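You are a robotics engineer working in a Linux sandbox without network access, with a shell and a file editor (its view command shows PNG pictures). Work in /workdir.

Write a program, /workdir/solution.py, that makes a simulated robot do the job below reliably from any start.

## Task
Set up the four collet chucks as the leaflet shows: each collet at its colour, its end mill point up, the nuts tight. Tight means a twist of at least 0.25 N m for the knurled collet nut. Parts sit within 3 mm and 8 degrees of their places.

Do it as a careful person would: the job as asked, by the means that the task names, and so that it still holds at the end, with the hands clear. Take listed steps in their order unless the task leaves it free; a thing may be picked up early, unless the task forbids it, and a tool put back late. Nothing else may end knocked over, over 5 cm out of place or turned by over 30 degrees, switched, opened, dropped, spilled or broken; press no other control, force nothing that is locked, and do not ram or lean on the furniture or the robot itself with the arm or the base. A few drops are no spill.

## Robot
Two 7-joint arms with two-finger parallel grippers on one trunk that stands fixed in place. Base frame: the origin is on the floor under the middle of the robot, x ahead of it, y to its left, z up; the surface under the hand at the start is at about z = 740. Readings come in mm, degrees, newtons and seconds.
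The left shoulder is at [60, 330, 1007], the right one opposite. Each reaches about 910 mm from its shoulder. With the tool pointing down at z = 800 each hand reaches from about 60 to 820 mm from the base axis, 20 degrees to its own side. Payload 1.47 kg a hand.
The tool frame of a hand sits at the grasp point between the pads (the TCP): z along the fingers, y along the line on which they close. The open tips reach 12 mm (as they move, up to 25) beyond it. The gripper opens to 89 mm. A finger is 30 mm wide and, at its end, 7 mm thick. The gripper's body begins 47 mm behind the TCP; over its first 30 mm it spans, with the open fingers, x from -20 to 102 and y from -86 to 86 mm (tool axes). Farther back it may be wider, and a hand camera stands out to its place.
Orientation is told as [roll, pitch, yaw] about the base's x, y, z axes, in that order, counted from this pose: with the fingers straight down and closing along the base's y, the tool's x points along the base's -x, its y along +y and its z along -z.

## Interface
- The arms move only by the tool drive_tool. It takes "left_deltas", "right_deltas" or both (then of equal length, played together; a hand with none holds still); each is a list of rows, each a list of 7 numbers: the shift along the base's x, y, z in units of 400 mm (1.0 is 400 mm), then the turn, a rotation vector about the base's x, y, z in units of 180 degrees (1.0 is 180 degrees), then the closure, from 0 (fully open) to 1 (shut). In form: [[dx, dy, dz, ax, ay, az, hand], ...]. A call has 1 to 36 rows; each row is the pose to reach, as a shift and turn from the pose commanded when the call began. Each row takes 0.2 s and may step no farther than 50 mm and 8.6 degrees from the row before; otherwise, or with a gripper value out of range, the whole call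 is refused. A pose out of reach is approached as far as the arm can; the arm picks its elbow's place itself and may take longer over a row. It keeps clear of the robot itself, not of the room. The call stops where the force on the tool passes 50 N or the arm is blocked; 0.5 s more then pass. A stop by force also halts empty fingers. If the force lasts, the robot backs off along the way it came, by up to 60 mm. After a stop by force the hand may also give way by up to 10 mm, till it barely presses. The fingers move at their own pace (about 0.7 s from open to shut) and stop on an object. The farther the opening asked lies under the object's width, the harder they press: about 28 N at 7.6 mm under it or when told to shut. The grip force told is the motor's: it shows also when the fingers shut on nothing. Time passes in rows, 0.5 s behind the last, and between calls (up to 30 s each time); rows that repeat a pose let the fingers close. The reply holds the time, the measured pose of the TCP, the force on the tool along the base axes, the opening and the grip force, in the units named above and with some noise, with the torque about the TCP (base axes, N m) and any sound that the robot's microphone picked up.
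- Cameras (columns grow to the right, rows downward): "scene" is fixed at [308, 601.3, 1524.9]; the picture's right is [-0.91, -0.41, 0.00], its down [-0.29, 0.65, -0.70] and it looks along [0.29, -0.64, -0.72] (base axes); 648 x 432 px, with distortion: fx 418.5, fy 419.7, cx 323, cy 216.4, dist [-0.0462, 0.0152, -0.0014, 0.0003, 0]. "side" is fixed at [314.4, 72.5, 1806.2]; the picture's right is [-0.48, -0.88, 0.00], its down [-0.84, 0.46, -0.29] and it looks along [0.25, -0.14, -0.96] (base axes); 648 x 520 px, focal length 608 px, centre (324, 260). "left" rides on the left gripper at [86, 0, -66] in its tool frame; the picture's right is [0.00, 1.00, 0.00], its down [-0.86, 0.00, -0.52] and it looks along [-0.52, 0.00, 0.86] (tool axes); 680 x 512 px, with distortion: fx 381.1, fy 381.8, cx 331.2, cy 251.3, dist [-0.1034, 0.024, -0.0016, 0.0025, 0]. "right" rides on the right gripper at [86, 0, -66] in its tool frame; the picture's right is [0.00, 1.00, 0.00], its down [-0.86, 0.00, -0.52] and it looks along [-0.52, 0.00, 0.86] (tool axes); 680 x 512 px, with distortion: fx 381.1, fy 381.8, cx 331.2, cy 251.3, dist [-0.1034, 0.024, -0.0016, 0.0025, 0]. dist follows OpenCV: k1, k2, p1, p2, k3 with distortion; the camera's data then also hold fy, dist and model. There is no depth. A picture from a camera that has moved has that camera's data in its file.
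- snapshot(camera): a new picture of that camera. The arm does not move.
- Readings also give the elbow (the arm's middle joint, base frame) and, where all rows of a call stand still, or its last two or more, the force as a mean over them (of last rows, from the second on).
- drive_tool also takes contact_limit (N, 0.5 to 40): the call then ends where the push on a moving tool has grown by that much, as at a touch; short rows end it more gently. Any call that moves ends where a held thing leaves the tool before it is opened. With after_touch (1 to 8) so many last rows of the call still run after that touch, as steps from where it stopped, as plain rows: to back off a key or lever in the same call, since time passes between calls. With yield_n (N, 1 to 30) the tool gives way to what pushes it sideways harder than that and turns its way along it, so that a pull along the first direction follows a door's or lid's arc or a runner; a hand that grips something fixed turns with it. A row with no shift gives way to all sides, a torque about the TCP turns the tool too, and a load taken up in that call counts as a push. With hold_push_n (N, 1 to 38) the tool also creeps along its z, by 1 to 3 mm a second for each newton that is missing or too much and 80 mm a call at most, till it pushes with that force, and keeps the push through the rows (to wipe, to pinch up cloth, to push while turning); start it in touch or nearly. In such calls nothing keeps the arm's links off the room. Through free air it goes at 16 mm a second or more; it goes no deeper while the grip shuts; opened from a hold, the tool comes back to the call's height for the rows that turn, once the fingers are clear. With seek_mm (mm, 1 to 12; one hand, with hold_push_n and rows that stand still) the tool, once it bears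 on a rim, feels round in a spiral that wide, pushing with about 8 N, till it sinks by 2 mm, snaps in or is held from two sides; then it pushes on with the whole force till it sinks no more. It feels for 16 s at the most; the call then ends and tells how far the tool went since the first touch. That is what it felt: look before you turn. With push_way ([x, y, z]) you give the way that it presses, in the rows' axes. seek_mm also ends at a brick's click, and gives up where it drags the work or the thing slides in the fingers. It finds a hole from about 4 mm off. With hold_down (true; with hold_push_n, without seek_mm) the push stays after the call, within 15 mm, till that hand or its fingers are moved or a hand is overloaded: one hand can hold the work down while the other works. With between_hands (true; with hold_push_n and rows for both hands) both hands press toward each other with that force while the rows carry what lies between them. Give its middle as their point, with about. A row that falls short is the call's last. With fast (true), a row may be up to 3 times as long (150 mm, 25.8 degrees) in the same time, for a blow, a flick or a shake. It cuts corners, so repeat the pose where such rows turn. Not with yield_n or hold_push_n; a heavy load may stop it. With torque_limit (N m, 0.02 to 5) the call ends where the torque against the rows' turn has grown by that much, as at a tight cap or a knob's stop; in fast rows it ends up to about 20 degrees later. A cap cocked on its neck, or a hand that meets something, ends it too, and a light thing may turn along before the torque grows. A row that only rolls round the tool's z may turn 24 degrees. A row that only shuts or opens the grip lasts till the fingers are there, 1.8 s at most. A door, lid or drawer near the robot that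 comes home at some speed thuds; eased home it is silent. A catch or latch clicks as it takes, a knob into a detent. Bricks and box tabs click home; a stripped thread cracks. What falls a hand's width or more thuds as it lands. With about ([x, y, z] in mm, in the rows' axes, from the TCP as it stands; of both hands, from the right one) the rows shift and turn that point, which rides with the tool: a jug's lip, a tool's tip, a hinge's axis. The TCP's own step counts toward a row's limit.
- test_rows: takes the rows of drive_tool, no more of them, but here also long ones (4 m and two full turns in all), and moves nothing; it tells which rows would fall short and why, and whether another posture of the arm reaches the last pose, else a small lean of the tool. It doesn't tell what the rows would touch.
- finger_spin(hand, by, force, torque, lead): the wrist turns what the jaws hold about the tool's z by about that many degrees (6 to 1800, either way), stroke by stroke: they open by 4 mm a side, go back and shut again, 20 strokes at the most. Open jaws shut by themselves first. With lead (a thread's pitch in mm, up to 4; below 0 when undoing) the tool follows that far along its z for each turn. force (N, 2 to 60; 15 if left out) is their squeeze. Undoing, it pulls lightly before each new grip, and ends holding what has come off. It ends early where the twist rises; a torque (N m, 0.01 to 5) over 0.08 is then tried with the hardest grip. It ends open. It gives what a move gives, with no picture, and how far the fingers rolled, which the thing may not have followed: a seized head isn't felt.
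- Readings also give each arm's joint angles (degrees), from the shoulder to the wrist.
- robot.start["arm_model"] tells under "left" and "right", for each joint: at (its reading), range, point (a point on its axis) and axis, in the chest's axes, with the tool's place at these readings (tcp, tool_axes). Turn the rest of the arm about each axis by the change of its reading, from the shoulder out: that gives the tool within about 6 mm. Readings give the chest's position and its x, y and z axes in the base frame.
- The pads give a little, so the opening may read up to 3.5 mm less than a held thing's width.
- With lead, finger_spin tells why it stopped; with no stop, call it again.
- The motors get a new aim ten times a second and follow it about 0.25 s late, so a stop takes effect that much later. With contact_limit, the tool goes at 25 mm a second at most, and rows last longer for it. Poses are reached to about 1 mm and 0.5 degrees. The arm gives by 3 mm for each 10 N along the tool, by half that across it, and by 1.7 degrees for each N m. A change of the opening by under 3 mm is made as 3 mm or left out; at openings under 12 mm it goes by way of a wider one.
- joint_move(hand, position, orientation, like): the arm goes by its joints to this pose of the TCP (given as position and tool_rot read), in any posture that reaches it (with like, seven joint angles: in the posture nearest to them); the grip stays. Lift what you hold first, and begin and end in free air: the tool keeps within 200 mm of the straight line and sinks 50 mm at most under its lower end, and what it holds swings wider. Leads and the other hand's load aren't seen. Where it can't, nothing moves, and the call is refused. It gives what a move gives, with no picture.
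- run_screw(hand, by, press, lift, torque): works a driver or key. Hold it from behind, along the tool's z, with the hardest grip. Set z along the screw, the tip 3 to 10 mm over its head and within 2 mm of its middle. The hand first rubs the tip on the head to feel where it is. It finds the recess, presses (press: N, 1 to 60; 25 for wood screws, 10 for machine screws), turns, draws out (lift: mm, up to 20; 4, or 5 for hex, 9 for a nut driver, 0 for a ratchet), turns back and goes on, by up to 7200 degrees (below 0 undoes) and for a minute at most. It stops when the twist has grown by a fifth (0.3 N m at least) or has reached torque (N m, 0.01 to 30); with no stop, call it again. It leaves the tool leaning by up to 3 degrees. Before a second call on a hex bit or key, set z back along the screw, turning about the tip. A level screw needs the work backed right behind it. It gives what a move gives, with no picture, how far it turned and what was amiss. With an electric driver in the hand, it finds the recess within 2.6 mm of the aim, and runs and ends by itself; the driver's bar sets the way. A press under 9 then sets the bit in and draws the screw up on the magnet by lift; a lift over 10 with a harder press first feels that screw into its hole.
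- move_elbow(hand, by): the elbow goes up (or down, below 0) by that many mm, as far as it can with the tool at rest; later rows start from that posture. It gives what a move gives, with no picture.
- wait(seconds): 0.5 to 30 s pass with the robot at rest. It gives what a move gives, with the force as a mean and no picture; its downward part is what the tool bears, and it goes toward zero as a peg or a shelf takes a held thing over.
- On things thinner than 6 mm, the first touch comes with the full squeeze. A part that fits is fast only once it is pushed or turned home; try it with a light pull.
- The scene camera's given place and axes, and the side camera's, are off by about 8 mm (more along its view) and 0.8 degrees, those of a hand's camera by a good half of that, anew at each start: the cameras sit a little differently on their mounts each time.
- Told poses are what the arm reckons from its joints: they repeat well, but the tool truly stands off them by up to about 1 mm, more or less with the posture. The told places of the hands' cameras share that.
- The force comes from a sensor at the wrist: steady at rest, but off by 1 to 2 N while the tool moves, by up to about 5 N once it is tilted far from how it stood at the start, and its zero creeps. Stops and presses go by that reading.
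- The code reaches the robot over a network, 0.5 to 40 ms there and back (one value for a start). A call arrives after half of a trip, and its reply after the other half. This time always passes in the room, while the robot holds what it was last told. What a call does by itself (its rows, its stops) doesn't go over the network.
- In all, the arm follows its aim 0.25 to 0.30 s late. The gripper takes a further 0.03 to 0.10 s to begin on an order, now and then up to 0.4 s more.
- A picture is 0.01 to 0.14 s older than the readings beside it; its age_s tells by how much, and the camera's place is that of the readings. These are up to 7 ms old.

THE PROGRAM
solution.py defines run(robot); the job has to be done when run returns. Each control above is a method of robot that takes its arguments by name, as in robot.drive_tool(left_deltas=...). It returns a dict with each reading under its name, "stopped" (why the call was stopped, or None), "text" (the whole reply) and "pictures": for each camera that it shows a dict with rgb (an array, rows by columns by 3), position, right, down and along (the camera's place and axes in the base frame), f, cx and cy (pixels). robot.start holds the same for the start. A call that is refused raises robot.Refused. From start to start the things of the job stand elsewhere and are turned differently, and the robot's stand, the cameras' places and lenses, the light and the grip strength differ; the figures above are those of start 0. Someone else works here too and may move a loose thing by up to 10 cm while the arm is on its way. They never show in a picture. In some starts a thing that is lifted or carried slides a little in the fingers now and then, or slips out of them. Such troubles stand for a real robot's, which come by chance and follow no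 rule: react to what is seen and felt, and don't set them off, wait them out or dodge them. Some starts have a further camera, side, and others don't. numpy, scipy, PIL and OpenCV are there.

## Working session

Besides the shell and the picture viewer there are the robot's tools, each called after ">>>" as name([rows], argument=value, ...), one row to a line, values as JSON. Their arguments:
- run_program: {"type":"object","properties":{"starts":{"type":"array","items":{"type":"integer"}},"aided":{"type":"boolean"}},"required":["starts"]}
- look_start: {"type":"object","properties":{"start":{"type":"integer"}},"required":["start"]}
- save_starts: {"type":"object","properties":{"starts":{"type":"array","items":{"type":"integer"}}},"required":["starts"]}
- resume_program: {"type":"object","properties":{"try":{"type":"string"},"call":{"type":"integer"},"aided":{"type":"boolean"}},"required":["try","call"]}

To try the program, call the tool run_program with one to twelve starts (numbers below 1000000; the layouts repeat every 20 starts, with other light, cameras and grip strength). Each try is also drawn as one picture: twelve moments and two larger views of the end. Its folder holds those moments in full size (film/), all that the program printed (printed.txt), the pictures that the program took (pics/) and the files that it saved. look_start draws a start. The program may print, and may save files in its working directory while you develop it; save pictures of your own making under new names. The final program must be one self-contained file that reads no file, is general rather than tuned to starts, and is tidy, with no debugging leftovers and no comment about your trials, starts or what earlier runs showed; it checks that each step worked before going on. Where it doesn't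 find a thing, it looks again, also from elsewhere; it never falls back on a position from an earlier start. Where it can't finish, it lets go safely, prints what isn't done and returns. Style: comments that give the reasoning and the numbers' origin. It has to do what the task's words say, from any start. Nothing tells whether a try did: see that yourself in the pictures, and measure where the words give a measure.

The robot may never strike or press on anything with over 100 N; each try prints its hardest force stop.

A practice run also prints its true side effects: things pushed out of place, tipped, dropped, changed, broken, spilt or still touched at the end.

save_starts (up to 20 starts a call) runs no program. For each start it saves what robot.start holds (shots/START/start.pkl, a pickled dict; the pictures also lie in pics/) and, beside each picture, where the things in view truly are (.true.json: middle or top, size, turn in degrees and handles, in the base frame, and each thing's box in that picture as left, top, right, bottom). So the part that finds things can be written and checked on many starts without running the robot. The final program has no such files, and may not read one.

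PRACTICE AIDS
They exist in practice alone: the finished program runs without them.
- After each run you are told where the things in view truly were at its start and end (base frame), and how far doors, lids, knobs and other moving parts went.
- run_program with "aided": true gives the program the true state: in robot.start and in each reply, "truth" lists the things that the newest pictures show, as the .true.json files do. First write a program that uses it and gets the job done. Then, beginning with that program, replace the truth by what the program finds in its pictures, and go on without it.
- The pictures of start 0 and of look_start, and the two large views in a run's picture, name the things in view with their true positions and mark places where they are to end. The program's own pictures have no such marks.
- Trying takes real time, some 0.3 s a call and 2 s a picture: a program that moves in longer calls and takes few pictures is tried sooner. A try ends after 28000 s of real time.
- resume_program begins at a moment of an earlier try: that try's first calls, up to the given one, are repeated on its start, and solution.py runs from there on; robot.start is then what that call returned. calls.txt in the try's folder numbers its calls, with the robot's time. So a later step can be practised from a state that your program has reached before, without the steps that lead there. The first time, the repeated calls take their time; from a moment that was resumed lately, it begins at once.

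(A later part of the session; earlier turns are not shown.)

```bash
cd /workdir; mkdir -p src; cat > src/a_head.py <<'E'
import math

import cv2
import numpy as np
from scipy import ndimage
from scipy.spatial.transform import Rotation

UP = np.array([0.0, 0.0, 1.0])


class Trouble(Exception):
    """A step did not work; the caller may look again and retry."""


def unit(v):
    v = np.asarray(v, float)
    return v / np.linalg.norm(v, axis=-1, keepdims=True)


def turn(vector_deg):
    """Rotation matrix of a rotation vector given in degrees."""
    return cv2.Rodrigues(np.radians(np.asarray(vector_deg, float)))[0]


def turn_between(a, b):
    """Rotation vector (degrees, base axes) that takes orientation a to b."""
    return Rotation.from_matrix(b @ a.T).as_rotvec(degrees=True)


def heading(deg):
    return np.array([math.cos(math.radians(deg)), math.sin(math.radians(deg)), 0.0])


def bearing(v):
    return math.degrees(math.atan2(v[1], v[0]))


def wrap(deg, period=360.0):
    return (deg + period / 2) % period - period / 2


def flat(v):
    return np.array([v[0], v[1], 0.0])


def at_height(p, z):
    return np.array([p[0], p[1], z], float)
E
cat > src/b_arm.py <<'E'

# ---------------------------------------------------------------- the arms

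FINGERS_DOWN = np.diag([-1.0, 1.0, -1.0])
FULL_OPENING = 89.0


def tool_axes(yaw, lean=0.0):
    """Fingers down, turned by yaw; a lean above 0 lifts the camera's side."""
    return turn(UP * yaw) @ turn([0, lean, 0]) @ FINGERS_DOWN


def tip_reach(opening):
    """How far the tips stand beyond the TCP: 12 mm open, 25 mm at most, on a 55 mm link."""
    return math.sqrt(55.0 ** 2 - (opening / 2 - 9.0) ** 2) - 30.0


class Arm:
    def __init__(self, robot, side):
        self.robot, self.side = robot, side
        model = robot.start["arm_model"][side]
        self.chest = np.array(robot.start["chest position"], float)
        self.model_angles = np.array(model["at"], float)
        self.points = np.array(model["point"], float) + self.chest
        self.axes = unit(model["axis"])
        self.model_tcp = np.array(model["tcp"], float) + self.chest
        self.model_tool = Rotation.from_matrix(np.array(model["tool_axes"], float).T).as_matrix()
        self.limits = np.array(model["range"], float)
        self.shoulder = self.points[0]
        self.first_joint_sign = float(np.sign(self.axes[0][2]))
        self.read(robot.start)
        self.aim_p, self.aim_R = self.p, self.R
        self.opening = FULL_OPENING

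    def read(self, reply):
        self.reply = reply
        get = lambda name: np.array(reply[f"{self.side}_{name}"], float)
        self.p = get("position")
        self.R = Rotation.from_euler("xyz", get("tool_rot"), degrees=True).as_matrix() @ FINGERS_DOWN
        self.q, self.force, self.moment = get("joint angles"), get("force"), get("moment")
        self.width = float(get("grip_width"))
        return reply

    def forward(self, q):
        """TCP, tool axes, and each joint's point and axis at the joint angles q."""
        R, t = np.eye(3), np.zeros(3)
        points, axes = [], []
        for point, axis, change in zip(self.points, self.axes, q - self.model_angles):
            points.append(R @ point + t)
            axes.append(R @ axis)
            r = turn(axis * change)
            t, R = t + R @ (point - r @ point), R @ r
        return R @ self.model_tcp + t, R @ self.model_tool, np.array(points), np.array(axes)

    def posture(self, p, R, seed=None):
        """Joint angles for a pose with the elbow straight up (joint 3 at 0), or None."""
        if seed is None:
            azimuth = bearing(p - 250 * R[:, 2] - self.shoulder)
            seed = np.array([self.first_joint_sign * azimuth, 10, 0, 100, 0, 70, 0], float)
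            start = self.forward(seed)[1]
            roll = math.degrees(math.atan2(start[:, 1] @ R[:, 0], start[:, 0] @ R[:, 0]))
            seed[6] = roll * np.sign(self.axes[6] @ self.model_tool[:, 2])
        q, free = np.array(seed, float), [0, 1, 3, 4, 5, 6]
        for _ in range(25):
            at, axes_now, points, axes = self.forward(q)
            # 200 mm per radian weighs a turn like a shift.
            error = np.r_[p - at, 200 * np.radians(turn_between(axes_now, R))]
            if np.linalg.norm(error) < 1.0:
                q[6] = wrap(q[6])
                return q
            J = np.c_[np.cross(axes, at - points), 200 * axes][free].T
            step = np.degrees(np.linalg.solve(J.T @ J + 100 * np.eye(6), J.T @ error))
            q[free] += step * min(1.0, 30 / np.abs(step).max())
        return None

    def drive(self, poses, opening=None, **options):
        """Play (position, axes) poses as rows, and keep track of the commanded pose."""
        if opening is not None:
            self.opening = opening
        closure = float(np.clip(1 - self.opening / FULL_OPENING, 0, 1))
        for first in range(0, len(poses), 36):
            part = poses[first:first + 36]
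            rows = [[*((p - self.aim_p) / 400), *(turn_between(self.aim_R, R) / 180), closure] for p, R in part]
            reply = self.read(self.robot.drive_tool(**{f"{self.side}_deltas": rows}, **options))
            end_p, end_R = part[-1]
            if reply["stopped"] or "hold_push_n" in options:
                self.aim_p, self.aim_R = self.p, self.R
                return reply["stopped"]
            self.aim_p, self.aim_R = end_p, end_R
        return None

    def line(self, p=None, R=None, step=45.0, angle=8.0, start=None):
        """Poses along a straight line from the commanded pose (or from start)."""
        p0, R0 = start or (self.aim_p, self.aim_R)
        shift = np.zeros(3) if p is None else np.asarray(p, float) - p0
        swing = np.zeros(3) if R is None else turn_between(R0, R)
        n = max(1, math.ceil(np.linalg.norm(shift) / step), math.ceil(np.linalg.norm(swing) / angle))
        return [(p0 + shift * i / n, turn(swing * i / n) @ R0) for i in range(1, n + 1)]

    def settle(self):
        """In free air: take the gap between the measured and the commanded pose into the books.
        The pose scatters by some 0.3 mm by itself, so a small gap counts only half."""
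        gap, twist = self.p - self.aim_p, turn_between(self.aim_R, self.R)
        self.aim_p = self.aim_p + gap * (0.5 if np.linalg.norm(gap) < 1.5 else 1.0)
        self.aim_R = turn(twist * (0.5 if np.linalg.norm(twist) < 0.8 else 1.0)) @ self.aim_R

    def follow(self, poses, opening=None):
        """A move through free air, which has to arrive."""
        stop = self.drive(poses, opening)
        if stop:
            raise Trouble(f"the {self.side} hand was stopped: {stop}")
        self.settle()

    def move(self, p=None, R=None, opening=None, step=45.0):
        self.follow(self.line(p, R, step), opening)

    def swing_to(self, p, R, q, start=None):
        """Poses on a straight line whose axes turn as they would between the two postures,
        so that the wrist goes the way round that its range allows."""
        p0, R0 = start or (self.aim_p, self.aim_R)
        q0 = self.q
        n = max(1, math.ceil(np.linalg.norm(p - p0) / 45))
        while True:
            shares = np.arange(1, n + 1) / n
            way = [self.forward(q0 + (q - q0) * s)[1] for s in shares]
            off = turn_between(self.forward(q0)[1], R0)
            way = [turn(off * (1 - s)) @ w for s, w in zip(shares[:-1], way)] + [R]
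            largest = max(np.linalg.norm(turn_between(a, b)) for a, b in zip([R0] + way, way))
            if largest < 8.3:
                return [(p0 + (p - p0) * s, w) for s, w in zip(shares, way)]
            n = max(n + 1, math.ceil(n * largest / 8.2))

    def travel(self, p, R, height, opening=None):
        """Up to the given height, across, and down to the pose."""
        q = self.posture(p, R)
        if q is None:
            raise Trouble(f"the {self.side} hand can't reach {np.round(p)}")
        height = max(height, p[2])
        poses = self.line(at_height(self.aim_p, height)) if self.aim_p[2] < height - 1 else []
        poses += self.swing_to(at_height(p, height), R, q, poses[-1] if poses else None)
        if p[2] < height - 1:
            poses += self.line(p, step=30.0, start=poses[-1])
        self.follow(poses, opening)

    def joint_move(self, p, R, q):
        orientation = Rotation.from_matrix(R @ FINGERS_DOWN).as_euler("xyz", degrees=True)
        reply = self.read(self.robot.joint_move(hand=self.side, position=list(p), orientation=list(orientation), like=list(q)))
        self.aim_p, self.aim_R = self.p, self.R
        if reply["stopped"]:
            raise Trouble(f"the {self.side} arm was stopped: {reply['stopped']}")
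E
cat > dev/dbg.py <<'E'

import pickle,time
np.set_printoptions(precision=2,suppress=True,linewidth=200)
def snap(A,name,cam=None):
    r=A.robot.snapshot(camera=cam or A.side)
    pic=dict(r['pictures'][cam or A.side]); pic.update(tp=A.p,tR=A.R,w=A.width,truth=r.get('truth'),side=A.side,q=A.q)
    pickle.dump(pic,open(name+'.pkl','wb')); cv2.imwrite(name+'.png',pic['rgb'][:,:,::-1])
    return pic
def st(A,tag=''):
    print(tag,A.side,'t',A.reply['clock'],'p',A.p,'d',A.p-A.aim_p,'q',np.round(A.q).astype(int),'w',A.width,'F',A.force,'M',A.moment,A.reply['stopped'] or '')
def aim(target,dist,yaw,lean):
    R=tool_axes(yaw,lean); along=R@np.array([-.516,0,.856])
    return np.array(target,float)-along*dist-R@np.array([86.,0,-66]),R
def park(A):
    sg=1 if A.side=='left' else -1
    p=np.array([400,sg*300,1050.]); R=tool_axes(90 if A.q[6]*sg<0 else -90)
    A.joint_move(p,R,A.posture(p,R)); st(A,'park')
E
cat > dev/ex5.py <<'E'
def run(robot):
    L=Arm(robot,'left'); R=Arm(robot,'right')
    park(L); park(R)
    th=robot.start['truth']
    B=np.array([t['centre'] for t in th if 'block' in t['name']][0]); B[2]=802
    for A,B2 in((L,R),(R,L)):
        phi=bearing(B-A.shoulder); k=0
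        for a,lean,d in[(45,0,260),(90,0,260),(135,0,260),(180,0,260),(225,0,260),(270,0,260),(315,0,260),(270,30,260),(180,25,260),(90,30,260),(90,0,170),(180,0,170),(270,0,170),(180,-15,260),(100,-15,220)]:
            try:
                A.travel(*aim(B,d,phi+a,lean),930); st(A); snap(A,f'{A.side}_b{k:02d}'); k+=1
            except Trouble as e: print(e)
        sg=1 if A.side=='left' else -1
        k=0
        for tgt,yaw,lean,d in ([([520,300,830],90,25,260),([520,300,830],180,20,260),([520,300,830],270,25,260),([520,300,830],130,0,200),([520,300,830],60,-15,200),([361,219,763],180,30,190),([361,219,763],90,0,190),([361,219,763],270,0,190)] if A is L else [([580,-330,770],270,30,300),([580,-330,770],180,20,300),([580,-330,770],45,0,250),([580,-330,770],310,0,250),([610,-296,770],270,0,170),([610,-296,770],310,-15,170),([453,-393,760],270,-10,170),([453,-393,760],180,0,150),([453,-393,760],180,30,150),([700,-456,760],310,-15,170)]):
            try:
                A.travel(*aim(tgt,d,yaw,lean),960); st(A); snap(A,f'{A.side}_o{k:02d}'); k+=1
            except Trouble as e: print(e)
        A.travel(np.array([400,sg*300,1050.]),tool_axes(180),1000)
    # one hand seen by the other
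    L.travel(np.array([400,150,1020.]),tool_axes(90),1000)
    R.travel(*aim([400,150,1090],420,90,-55),1000); st(R)
    for yaw,w in((90,89),(180,89),(180,50),(180,25),(180,0),(270,25)):
        L.travel(np.array([400,150,1020.]),tool_axes(yaw),1000,opening=w); L.move(); p=snap(R,f'hand_{yaw}_{w}'); st(L); pickle.dump((L.p,L.R),open(f'handpose_{yaw}_{w}.pk','wb'))
E
cat src/a_head.py src/b_arm.py dev/dbg.py dev/ex5.py > solution.py; python3 - <<'E'
import pickle,numpy as np,time
exec(open('solution.py').read())
class Rb: start=pickle.load(open('shots/16/start.pkl','rb'))
for s in('left','right'):
    A=Arm(Rb,s); t=time.time()
    for yaw in(45,90,180,270,315): print(s,yaw,A.posture(np.array([550,0,900.]),tool_axes(yaw)))
    print(A.posture(*aim([400,150,1090],420,90,-55)),aim([400,150,1090],420,90,-55)[0],time.time()-t)
E
```

```text
left 45 [  33.96   26.47    0.     92.7    -0.     60.81 -101.04]
left 90 [ 33.95  26.47   0.    92.69  -0.    60.81 -56.04]
left 180 [33.95 26.46  0.   92.7  -0.   60.81 33.95]
left 270 [ 33.95  26.45   0.    92.72  -0.    60.8  123.95]
left 315 [ 33.96  26.45   0.    92.72  -0.    60.8  168.96]
None [ 400.   -165.42 1151.28] 0.011009931564331055
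right 45 [ 33.96  26.45   0.    92.71   0.01  60.82 168.95]
right 90 [ 33.95  26.45   0.    92.7    0.01  60.82 123.95]
right 180 [33.96 26.46  0.   92.69  0.01 60.83 33.95]
right 270 [ 33.96  26.45   0.    92.7    0.01  60.83 -56.04]
right 315 [  33.96   26.45    0.     92.71    0.01   60.82 -101.04]
[ -6.19 -26.5    0.   127.1   54.53  88.95  77.8 ] [ 400.   -165.42 1151.28] 0.004998207092285156
```

>>> run_program(starts=[16], aided=true)

```text
start 16: the program ran to its end; ended at 199 s after 118 calls; force stops 0; side effects: none; picture: runs/007_start16/film.png
truly, at the start (base frame, mm): setting block middle [508.0, 36.0, 774.0], turned -171.0 degrees; collet chuck middle [520.0, 320.0, 808.0], turned 87.0 degrees; red collet middle [587.0, -296.0, 763.0], turned 90.0 degrees; six millimetre end mill middle [647.0, -364.0, 774.0], turned 90.0 degrees; collet chuck middle [361.0, 219.0, 763.0], turned 84.0 degrees; yellow collet middle [720.0, -456.0, 757.0], turned -169.0 degrees; eight millimetre end mill middle [647.0, -228.0, 777.0], turned 90.0 degrees; collet chuck middle [600.0, 317.0, 808.0], turned 177.0 degrees; green collet middle [587.0, -228.0, 763.0], turned 90.0 degrees; ten millimetre end mill middle [647.0, -432.0, 782.0], turned 90.0 degrees; collet chuck middle [597.0, 237.0, 808.0], turned 87.0 degrees; blue collet middle [587.0, -364.0, 763.0], turned 90.0 degrees; twelve millimetre end mill middle [647.0, -296.0, 787.0], turned 90.0 degrees; knurled collet nut middle [521.0, -228.0, 767.0], turned 90.0 degrees; knurled collet nut middle [521.0, -296.0, 767.0], turned 90.0 degrees; knurled collet nut middle [453.0, -393.0, 751.0], turned 163.0 degrees
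truly, at the end (base frame, mm): setting block middle [508.0, 36.0, 774.0], turned -171.0 degrees; collet chuck middle [520.0, 320.0, 808.0], turned 87.0 degrees; red collet middle [587.0, -296.0, 763.0], turned 90.0 degrees; six millimetre end mill middle [647.0, -364.0, 774.0], turned 90.0 degrees; collet chuck middle [361.0, 219.0, 763.0], turned 84.0 degrees; yellow collet middle [720.0, -456.0, 757.0], turned -169.0 degrees; eight millimetre end mill middle [647.0, -228.0, 777.0], turned 90.0 degrees; collet chuck middle [600.0, 317.0, 808.0], turned 177.0 degrees; green collet middle [587.0, -228.0, 763.0], turned 90.0 degrees; ten millimetre end mill middle [647.0, -432.0, 782.0], turned 90.0 degrees; collet chuck middle [597.0, 237.0, 808.0], turned 87.0 degrees; blue collet middle [587.0, -364.0, 763.0], turned 90.0 degrees; twelve millimetre end mill middle [647.0, -296.0, 787.0], turned 90.0 degrees; knurled collet nut middle [521.0, -228.0, 767.0], turned 90.0 degrees; knurled collet nut middle [521.0, -296.0, 767.0], turned 90.0 degrees; knurled collet nut middle [453.0, -393.0, 751.0], turned 163.0 degrees
2 35 36 85 -6 70 76] w 89.0 F [-0.3  0.1 -0.1] M [-0.01 -0.02  0.  ] 
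 right t 128.0 p [ 580.2 -365.6  969.5] d [ 0.1   0.11 -0.07] q [-72  31  68 101   1  70 -96] w 89.0 F [-0.4  0.3 -0.1] M [-0.04 -0.06 -0.03] 
 right t 131.8 p [ 579.2 -330.7  973.1] d [-0.1  -0.35  0.14] q [-54  -6  53 127   8  37  -6] w 89.0 F [-0.4  0.3 -0.1] M [-0.05 -0.07 -0.01] 
 right t 136.3 p [ 549.7 -360.1  917.7] d [ 0.05  0.15 -0.15] q [-55  11  54 117 -11  57 140] w 89.0 F [-0.3  0.2 -0.2] M [-0.03 -0.03  0.  ] 
 right t 144.9 p [ 552.4 -297.3  918.5] d [ 0.02 -0.12  0.25] q [-69  49  91 112 -51  76 -91] w 89.0 F [-0.2  0.3 -0.3] M [-0.05 -0.03  0.  ] 
 right t 148.2 p [ 609.9 -293.1  849.6] d [-0.05  0.59  0.04] q [-52  48  70 104 -50  66 -55] w 89.0 F [-0.7  0.3 -0.2] M [-0.04 -0.09  0.01] 
 right t 152.0 p [ 595.8 -279.4  846.3] d [ 0.05 -0.22 -0.03] q [-53  45  74 114 -67  65 -78] w 89.0 F [-0.5  0.7 -0.3] M [-0.1  -0.08  0.  ] 
 right t 156.2 p [ 452.6 -377.8  838.2] d [-0.2  -0.15  0.09] q [-93  37  94 139 -57  61 -51] w 89.0 F [-0.4  0.4 -0.4] M [-0.05 -0.05  0.02] 
 right t 161.4 p [ 444.2 -393.8  823.1] d [-0.1  -0.4   0.35] q [-101   16   91  143  -25   40    9] w 89.0 F [-0.4  0.4 -0.3] M [-0.06 -0.05  0.01] 
 right t 165.4 p [ 414.9 -392.3  809.5] d [ 0.27  0.35 -0.12] q [-123   25   91  158 -114    8   75] w 89.0 F [-0.1  0.  -0.3] M [-0.03 -0.04  0.  ] 
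 right t 171.9 p [ 685.4 -439.2  836.3] d [-0.15 -0.12 -0.03] q [ -53   54   64   93  -68   64 -100] w 89.0 F [-0.2  0.5  0.1] M [-0.06 -0.03 -0.01] 
 right t 184.3 p [ 399.7 -165.6 1151.6] d [-0.15 -0.09  0.16] q [-61 -36  37 125  70 113  67] w 89.0 F [-0.5  0.2 -0.7] M [ 0.04 -0.04 -0.06] 
 left t 185.8 p [ 399.5  149.7 1020. ] d [-0.12 -0.07  0.  ] q [ 90 -31 -50 125 -24  77 -40] w 89.0 F [0.1 0.5 0. ] M [-0.07  0.01  0.  ] 
 left t 189.5 p [ 401.   150.3 1020.1] d [0.25 0.1  0.  ] q [ 71 -23 -36 126 -14  74  40] w 89.0 F [ 0.   0.4 -0.1] M [-0.06 -0.01  0.  ] 
 left t 191.6 p [ 399.7  150.2 1020. ] d [-0.07  0.02  0.  ] q [ 70 -23 -36 126 -14  73  40] w 49.9 F [0.1 0.2 0. ] M [-0.02  0.01  0.  ] 
 left t 193.6 p [ 399.7  150.3 1020. ] d [-0.07  0.1   0.  ] q [ 70 -23 -36 126 -14  73  40] w 25.0 F [ 0.   0.4 -0.2] M [-0.05  0.    0.  ] 
 left t 195.6 p [ 399.7  150.3 1020. ] d [-0.07  0.07  0.  ] q [ 70 -23 -36 126 -14  73  40] w 0.0 F [ 0.1  0.4 -0.1] M [-0.06  0.02  0.  ] 
 left t 199.2 p [ 400.3  149.9 1020. ] d [0.15 0.   0.1 ] q [ 55 -20 -24 126  -8  72 125] w 25.0 F [0.  0.3 0.1] M [-0.04 -0.01  0.  ]
```

```bash
cd /workdir; sed -e 's/ d \[[^]]*\]//; s/ w .*//' runs/007_start16/printed.txt | head -42
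```

```text
park left t 2.6 p [ 400.7  299.2 1050. ] q [  5 -27   0 129   0  78 -85]
park right t 4.6 p [ 400.2 -299.7 1049.8] q [  5 -27   0 129   0  78  95]
 left t 8.0 p [460.7  28.2 958.8] q [  25    6   13  111   -2   63 -130]
 left t 9.9 p [480.9  -5.5 958.1] q [ 29  14  10 102  -3  65 -83]
 left t 12.4 p [516.9 -12.1 958.7] q [ 32  20   5  93  -2  67 -40]
 left t 14.2 p [548.7   8.8 959.1] q [34 23 -1 88  0 69  0]
 left t 16.0 p [554.4  45.8 958.8] q [36 20 -8 93  3 68 40]
 left t 17.8 p [534.7  76.6 958.8] q [ 40  14 -13 101   3  66  83]
 left t 19.5 p [498.3  83.4 958.5] q [ 44   7 -15 111   2  62 129]
 left t 21.7 p [488.4   5.6 961.4] q [ 60  19 -13  97 -26  74 114]
 left t 25.3 p [489.1  47.9 964.9] q [ 45  -6 -11 134  -3  28   2]
 left t 28.7 p [527.8  66.5 961.8] q [  30   19  -14   96   34   78 -119]
 left t 30.6 p [506.5  34.7 880.1] q [ 46  18 -14 109   5  53 -93]
 left t 34.2 p [510.3  35.  882. ] q [ 54  19 -23 108   9  54  -7]
 left t 37.8 p [508.8  37.5 882.2] q [ 64  21 -34 109  14  55  80]
 left t 41.5 p [581.  -11.8 940.8] q [ 38  55 -15  38  11 103  -4]
 left t 44.9 p [484.8 -17.2 912.8] q [ 51  22  -7  98 -12  66 -64]
 left t 47.5 p [519.6 323.6 992.2] q [  16    0  -27  115   26   72 -110]
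 left t 50.9 p [511.8 298.9 994. ] q [ 14 -18  -9 137  -7  40  10]
 left t 53.9 p [519.7 277.6 993. ] q [ 10   3   8 111 -25  76 116]
 left t 58.3 p [531.4 286.8 935.5] q [  1   2   4 119   0  58 -45]
 left t 61.2 p [498.  261.4 926.8] q [  6  -5   8 131 -18  51 -94]
 left t 66.8 p [323.  219.5 852.2] q [ 35 -44 -17 181 -60  25  72]
 left t 71.5 p [361.  207.  859.4] q [ 82 -35 -61 153 -39  54 -38]
 left t 77.8 p [361.  231.3 859.1] q [ 36 -21 -19 156 -10  45 116]
 right t 84.8 p [503.1 -12.  960. ] q [ 18  15  20 100  -5  66 135]
 right t 86.6 p [538.6  -1.3 958.2] q [ 15  24  24  90 -10  69  91]
 right t 88.5 p [555.6  30.6 959.2] q [ 15  32  30  79 -16  73  51]
 right t 91.1 p [545.1  66.5 957.9] q [ 15  36  36  74 -21  76  12]
 right t 92.9 p [512.6  83.7 957.8] q [ 11  37  46  78 -27  76 -27]
 right t 94.8 p [477.   73.3 958.7] q [  1  33  56  89 -28  73 -68]
 right t 96.9 p [460.3  41.  958.6] q [ -13   32   70   98  -32   73 -110]
 right t 99.3 p [531.    8.2 962.5] q [-20  44  64  86  -9  74 -89]
 right t 103.7 p [490.2  22.4 964. ] q [-10   3  49 125  -4  28   3]
 right t 107.0 p [485.5  64.3 961.2] q [ 32  30  30  83 -43  85 120]
 right t 109.8 p [509.   33.9 881.3] q [ 11  29  34  97 -19  59 102]
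 right t 113.4 p [509.3  36.9 882.1] q [  0  35  49  96 -30  63  19]
 right t 117.2 p [507.4  37.3 881.3] q [-10  46  66  94 -44  70 -63]
the right hand can't reach [575.  91. 941.]
 right t 123.3 p [552.7  -2.1 911.9] q [ 2 35 36 85 -6 70 76]
 right t 128.0 p [ 580.2 -365.6  969.5] q [-72  31  68 101   1  70 -96]
 right t 131.8 p [ 579.2 -330.7  973.1] q [-54  -6  53 127   8  37  -6]
```

```bash
cd /workdir/runs/007_start16; cat > /workdir/dev/handview.py <<'E'
import pickle,numpy as np,cv2
ims=[]
for n in ('90_89','180_89','180_50','180_25'):
    p=pickle.load(open(f'hand_{n}.pkl','rb')); P,R=pickle.load(open(f'handpose_{n}.pk','rb'))
    # rectify on the tool's symmetry plane that faces the camera
    ax=1 if n.startswith('180') else 0
    if n.startswith('90'): u=R[:,1]
    else: u=R[:,0]
    u=R[:,1] if abs(R[:,1]@p['along'])<.5 else R[:,0]
    a=np.arange(-140,140,.6); b=np.arange(-230,40,.6)
    A,B=np.meshgrid(a,b); X=P+A[...,None]*u+B[...,None]*R[:,2]
    C=np.stack([p['right'],p['down'],p['along']]); Y=(X-p['position'])@C.T
    K=np.array([[p['f'],0,p['cx']],[0,p['fy'],p['cy']],[0,0,1]])
    uv=cv2.projectPoints(Y.reshape(-1,3),np.zeros(3),np.zeros(3),K,p['dist'])[0].reshape(*A.shape,2).astype(np.float32)
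    im=cv2.remap(p['rgb'][:,:,::-1],uv,None,cv2.INTER_CUBIC)
    for x in range(-140,140,20): cv2.line(im,(int((x+140)/.6),0),(int((x+140)/.6),999),(0,0,255) if x==0 else (255,200,0),1) if x%40==0 else None
    for z in range(-200,40,40): cv2.line(im,(0,int((z+230)/.6)),(999,int((z+230)/.6)),(0,0,255) if z==0 else (255,200,0),1)
    cv2.putText(im,n,(5,20),0,.6,(0,255,255),2); ims.append(im)
cv2.imwrite('/workdir/dev/v.png',np.hstack(ims))
E
python3 /workdir/dev/handview.py
```

```text
(no output)
```

View /workdir/dev/v.png

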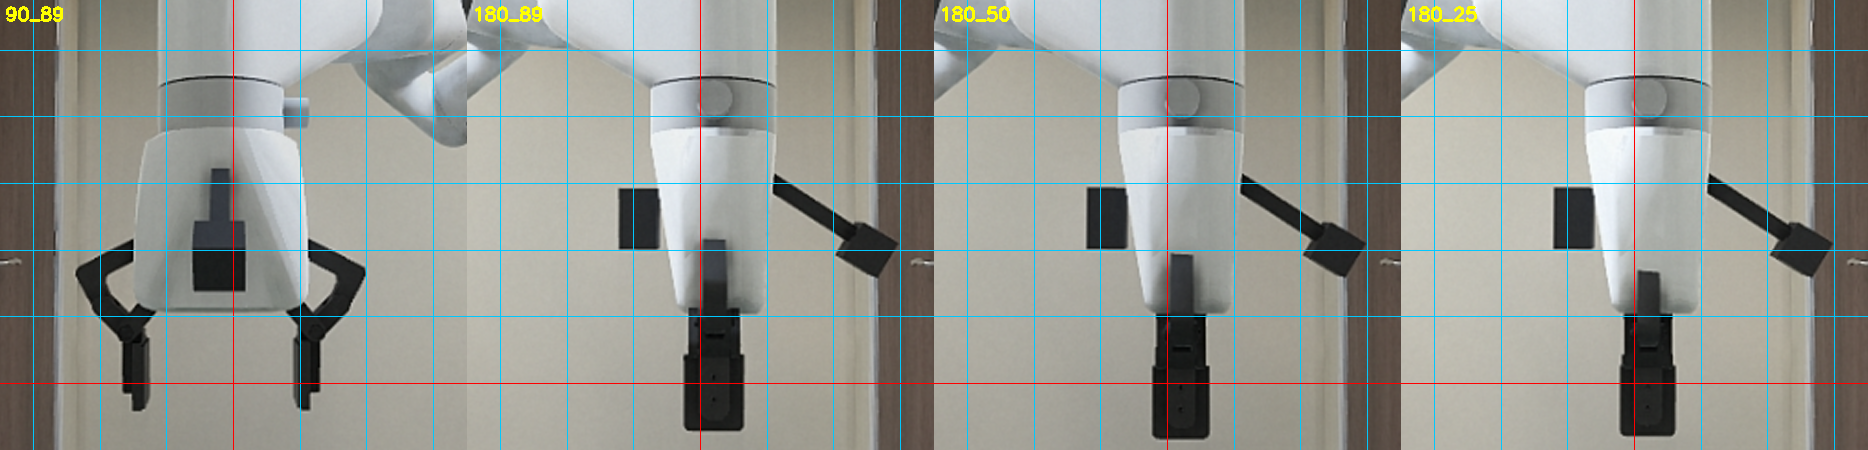

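```bash
cd /workdir && ls . src dev runs runs/007_start16 && cat src/a_head.py src/b_arm.py dev/dbg.py dev/mm.py
```

```text
.:
dev
pics
runs
shots
solution.py
src
start0

dev:
base0.py
cams.py
dbg.py
ex1.py
ex2.py
ex3.py
ex4.py
ex5.py
fk.py
handview.py
list.py
m0.png
m1.png
m2.png
m3.png
m4.png
mm.py
mont.py
v.png
v2.png

runs:
002_start16
003_start16
004_start16
005_start19
006_start19
007_start16

runs/007_start16:
calls.txt
film
film.png
hand_180_0.pkl
hand_180_0.png
hand_180_25.pkl
hand_180_25.png
hand_180_50.pkl
hand_180_50.png
hand_180_89.pkl
hand_180_89.png
hand_270_25.pkl
hand_270_25.png
hand_90_89.pkl
hand_90_89.png
handpose_180_0.pk
handpose_180_25.pk
handpose_180_50.pk
handpose_180_89.pk
handpose_270_25.pk
handpose_90_89.pk
left_b00.pkl
left_b00.png
left_b01.pkl
left_b01.png
left_b02.pkl
left_b02.png
left_b03.pkl
left_b03.png
left_b04.pkl
left_b04.png
left_b05.pkl
left_b05.png
left_b06.pkl
left_b06.png
left_b07.pkl
left_b07.png
left_b08.pkl
left_b08.png
left_b09.pkl
left_b09.png
left_b10.pkl
left_b10.png
left_b11.pkl
left_b11.png
left_b12.pkl
left_b12.png
left_b13.pkl
left_b13.png
left_b14.pkl
left_b14.png
left_o00.pkl
left_o00.png
left_o01.pkl
left_o01.png
left_o02.pkl
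left_o02.png
left_o03.pkl
left_o03.png
left_o04.pkl
left_o04.png
left_o05.pkl
left_o05.png
left_o06.pkl
left_o06.png
left_o07.pkl
left_o07.png
pics
printed.txt
right_b00.pkl
right_b00.png
right_b01.pkl
right_b01.png
right_b02.pkl
right_b02.png
right_b03.pkl
right_b03.png
right_b04.pkl
right_b04.png
right_b05.pkl
right_b05.png
right_b06.pkl
right_b06.png
right_b07.pkl
right_b07.png
right_b08.pkl
right_b08.png
right_b09.pkl
right_b09.png
right_b10.pkl
right_b10.png
right_b11.pkl
right_b11.png
right_b12.pkl
right_b12.png
right_b13.pkl
right_b13.png
right_o00.pkl
right_o00.png
right_o01.pkl
right_o01.png
right_o02.pkl
right_o02.png
right_o03.pkl
right_o03.png
right_o04.pkl
right_o04.png
right_o05.pkl
right_o05.png
right_o06.pkl
right_o06.png
right_o07.pkl
right_o07.png
right_o08.pkl
right_o08.png
right_o09.pkl
right_o09.png
solution.py

src:
a_head.py
b_arm.py
import math

import cv2
import numpy as np
from scipy import ndimage
from scipy.spatial.transform import Rotation

UP = np.array([0.0, 0.0, 1.0])


class Trouble(Exception):
    """A step did not work; the caller may look again and retry."""


def unit(v):
    v = np.asarray(v, float)
    return v / np.linalg.norm(v, axis=-1, keepdims=True)


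def turn(vector_deg):
    """Rotation matrix of a rotation vector given in degrees."""
    return cv2.Rodrigues(np.radians(np.asarray(vector_deg, float)))[0]


def turn_between(a, b):
    """Rotation vector (degrees, base axes) that takes orientation a to b."""
    return Rotation.from_matrix(b @ a.T).as_rotvec(degrees=True)


def heading(deg):
    return np.array([math.cos(math.radians(deg)), math.sin(math.radians(deg)), 0.0])


def bearing(v):
    return math.degrees(math.atan2(v[1], v[0]))


def wrap(deg, period=360.0):
    return (deg + period / 2) % period - period / 2


def flat(v):
    return np.array([v[0], v[1], 0.0])


def at_height(p, z):
    return np.array([p[0], p[1], z], float)

# ---------------------------------------------------------------- the arms

FINGERS_DOWN = np.diag([-1.0, 1.0, -1.0])
FULL_OPENING = 89.0


def tool_axes(yaw, lean=0.0):
    """Fingers down, turned by yaw; a lean above 0 lifts the camera's side."""
    return turn(UP * yaw) @ turn([0, lean, 0]) @ FINGERS_DOWN


def tip_reach(opening):
    """How far the tips stand beyond the TCP: 12 mm open, 25 mm at most, on a 55 mm link."""
    return math.sqrt(55.0 ** 2 - (opening / 2 - 9.0) ** 2) - 30.0


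class Arm:
    def __init__(self, robot, side):
        self.robot, self.side = robot, side
        model = robot.start["arm_model"][side]
        self.chest = np.array(robot.start["chest position"], float)
        self.model_angles = np.array(model["at"], float)
        self.points = np.array(model["point"], float) + self.chest
        self.axes = unit(model["axis"])
        self.model_tcp = np.array(model["tcp"], float) + self.chest
        self.model_tool = Rotation.from_matrix(np.array(model["tool_axes"], float).T).as_matrix()
        self.limits = np.array(model["range"], float)
        self.shoulder = self.points[0]
        self.first_joint_sign = float(np.sign(self.axes[0][2]))
        self.read(robot.start)
        self.aim_p, self.aim_R = self.p, self.R
        self.opening = FULL_OPENING

    def read(self, reply):
        self.reply = reply
        get = lambda name: np.array(reply[f"{self.side}_{name}"], float)
        self.p = get("position")
        self.R = Rotation.from_euler("xyz", get("tool_rot"), degrees=True).as_matrix() @ FINGERS_DOWN
        self.q, self.force, self.moment = get("joint angles"), get("force"), get("moment")
        self.width = float(get("grip_width"))
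        return reply

    def forward(self, q):
        """TCP, tool axes, and each joint's point and axis at the joint angles q."""
        R, t = np.eye(3), np.zeros(3)
        points, axes = [], []
        for point, axis, change in zip(self.points, self.axes, q - self.model_angles):
            points.append(R @ point + t)
            axes.append(R @ axis)
            r = turn(axis * change)
            t, R = t + R @ (point - r @ point), R @ r
        return R @ self.model_tcp + t, R @ self.model_tool, np.array(points), np.array(axes)

    def posture(self, p, R, seed=None):
        """Joint angles for a pose with the elbow straight up (joint 3 at 0), or None."""
        if seed is None:
            azimuth = bearing(p - 250 * R[:, 2] - self.shoulder)
            seed = np.array([self.first_joint_sign * azimuth, 10, 0, 100, 0, 70, 0], float)
            start = self.forward(seed)[1]
            roll = math.degrees(math.atan2(start[:, 1] @ R[:, 0], start[:, 0] @ R[:, 0]))
            seed[6] = roll * np.sign(self.axes[6] @ self.model_tool[:, 2])
        q, free = np.array(seed, float), [0, 1, 3, 4, 5, 6]
        for _ in range(25):
            at, axes_now, points, axes = self.forward(q)
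            # 200 mm per radian weighs a turn like a shift.
            error = np.r_[p - at, 200 * np.radians(turn_between(axes_now, R))]
            if np.linalg.norm(error) < 1.0:
                q[6] = wrap(q[6])
                return q
            J = np.c_[np.cross(axes, at - points), 200 * axes][free].T
            step = np.degrees(np.linalg.solve(J.T @ J + 100 * np.eye(6), J.T @ error))
            q[free] += step * min(1.0, 30 / np.abs(step).max())
        return None

    def drive(self, poses, opening=None, **options):
        """Play (position, axes) poses as rows, and keep track of the commanded pose."""
        if opening is not None:
            self.opening = opening
        closure = float(np.clip(1 - self.opening / FULL_OPENING, 0, 1))
        for first in range(0, len(poses), 36):
            part = poses[first:first + 36]
            rows = [[*((p - self.aim_p) / 400), *(turn_between(self.aim_R, R) / 180), closure] for p, R in part]
            reply = self.read(self.robot.drive_tool(**{f"{self.side}_deltas": rows}, **options))
            end_p, end_R = part[-1]
            if reply["stopped"] or "hold_push_n" in options:
                self.aim_p, self.aim_R = self.p, self.R
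                return reply["stopped"]
            self.aim_p, self.aim_R = end_p, end_R
        return None

    def line(self, p=None, R=None, step=45.0, angle=8.0, start=None):
        """Poses along a straight line from the commanded pose (or from start)."""
        p0, R0 = start or (self.aim_p, self.aim_R)
        shift = np.zeros(3) if p is None else np.asarray(p, float) - p0
        swing = np.zeros(3) if R is None else turn_between(R0, R)
        n = max(1, math.ceil(np.linalg.norm(shift) / step), math.ceil(np.linalg.norm(swing) / angle))
        return [(p0 + shift * i / n, turn(swing * i / n) @ R0) for i in range(1, n + 1)]

    def settle(self):
        """In free air: take the gap between the measured and the commanded pose into the books.
        The pose scatters by some 0.3 mm by itself, so a small gap counts only half."""
        gap, twist = self.p - self.aim_p, turn_between(self.aim_R, self.R)
        self.aim_p = self.aim_p + gap * (0.5 if np.linalg.norm(gap) < 1.5 else 1.0)
        self.aim_R = turn(twist * (0.5 if np.linalg.norm(twist) < 0.8 else 1.0)) @ self.aim_R

    def follow(self, poses, opening=None):
        """A move through free air, which has to arrive."""
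        stop = self.drive(poses, opening)
        if stop:
            raise Trouble(f"the {self.side} hand was stopped: {stop}")
        self.settle()

    def move(self, p=None, R=None, opening=None, step=45.0):
        self.follow(self.line(p, R, step), opening)

    def swing_to(self, p, R, q, start=None):
        """Poses on a straight line whose axes turn as they would between the two postures,
        so that the wrist goes the way round that its range allows."""
        p0, R0 = start or (self.aim_p, self.aim_R)
        q0 = self.q
        n = max(1, math.ceil(np.linalg.norm(p - p0) / 45))
        while True:
            shares = np.arange(1, n + 1) / n
            way = [self.forward(q0 + (q - q0) * s)[1] for s in shares]
            off = turn_between(self.forward(q0)[1], R0)
            way = [turn(off * (1 - s)) @ w for s, w in zip(shares[:-1], way)] + [R]
            largest = max(np.linalg.norm(turn_between(a, b)) for a, b in zip([R0] + way, way))
            if largest < 8.3:
                return [(p0 + (p - p0) * s, w) for s, w in zip(shares, way)]
            n = max(n + 1, math.ceil(n * largest / 8.2))

    def travel(self, p, R, height, opening=None):
        """Up to the given height, across, and down to the pose."""
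        q = self.posture(p, R)
        if q is None:
            raise Trouble(f"the {self.side} hand can't reach {np.round(p)}")
        height = max(height, p[2])
        poses = self.line(at_height(self.aim_p, height)) if self.aim_p[2] < height - 1 else []
        poses += self.swing_to(at_height(p, height), R, q, poses[-1] if poses else None)
        if p[2] < height - 1:
            poses += self.line(p, step=30.0, start=poses[-1])
        self.follow(poses, opening)

    def joint_move(self, p, R, q):
        orientation = Rotation.from_matrix(R @ FINGERS_DOWN).as_euler("xyz", degrees=True)
        reply = self.read(self.robot.joint_move(hand=self.side, position=list(p), orientation=list(orientation), like=list(q)))
        self.aim_p, self.aim_R = self.p, self.R
        if reply["stopped"]:
            raise Trouble(f"the {self.side} arm was stopped: {reply['stopped']}")

import pickle,time
np.set_printoptions(precision=2,suppress=True,linewidth=200)
def snap(A,name,cam=None):
    r=A.robot.snapshot(camera=cam or A.side)
    pic=dict(r['pictures'][cam or A.side]); pic.update(tp=A.p,tR=A.R,w=A.width,truth=r.get('truth'),side=A.side,q=A.q)
    pickle.dump(pic,open(name+'.pkl','wb')); cv2.imwrite(name+'.png',pic['rgb'][:,:,::-1])
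    return pic
def st(A,tag=''):
    print(tag,A.side,'t',A.reply['clock'],'p',A.p,'d',A.p-A.aim_p,'q',np.round(A.q).astype(int),'w',A.width,'F',A.force,'M',A.moment,A.reply['stopped'] or '')
def aim(target,dist,yaw,lean):
    R=tool_axes(yaw,lean); along=R@np.array([-.516,0,.856])
    return np.array(target,float)-along*dist-R@np.array([86.,0,-66]),R
def park(A):
    sg=1 if A.side=='left' else -1
    p=np.array([400,sg*300,1050.]); R=tool_axes(90 if A.q[6]*sg<0 else -90)
    A.joint_move(p,R,A.posture(p,R)); st(A,'park')
import cv2,numpy as np,sys
# usage: mm.py out ncols scale [rot] files...
out=sys.argv[1]; nc=int(sys.argv[2]); sc=float(sys.argv[3]); fs=sys.argv[4:]
rot=False
if fs[0]=='rot': rot=True; fs=fs[1:]
ims=[]
for f in fs:
    im=cv2.imread(f)
    if rot: im=im[::-1,::-1].copy()
    im=cv2.resize(im,None,fx=sc,fy=sc,interpolation=cv2.INTER_CUBIC if sc>1 else cv2.INTER_AREA)
    cv2.putText(im,f.split('/')[-1][:-4],(3,14),0,0.5,(0,255,255),1); ims.append(im)
H=max(i.shape[0] for i in ims); W=max(i.shape[1] for i in ims)
nr=-(-len(ims)//nc); M=np.zeros((H*nr,W*nc,3),np.uint8)
for k,i in enumerate(ims): M[k//nc*H:k//nc*H+i.shape[0],k%nc*W:k%nc*W+i.shape[1]]=i
cv2.imwrite(out,M)
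```

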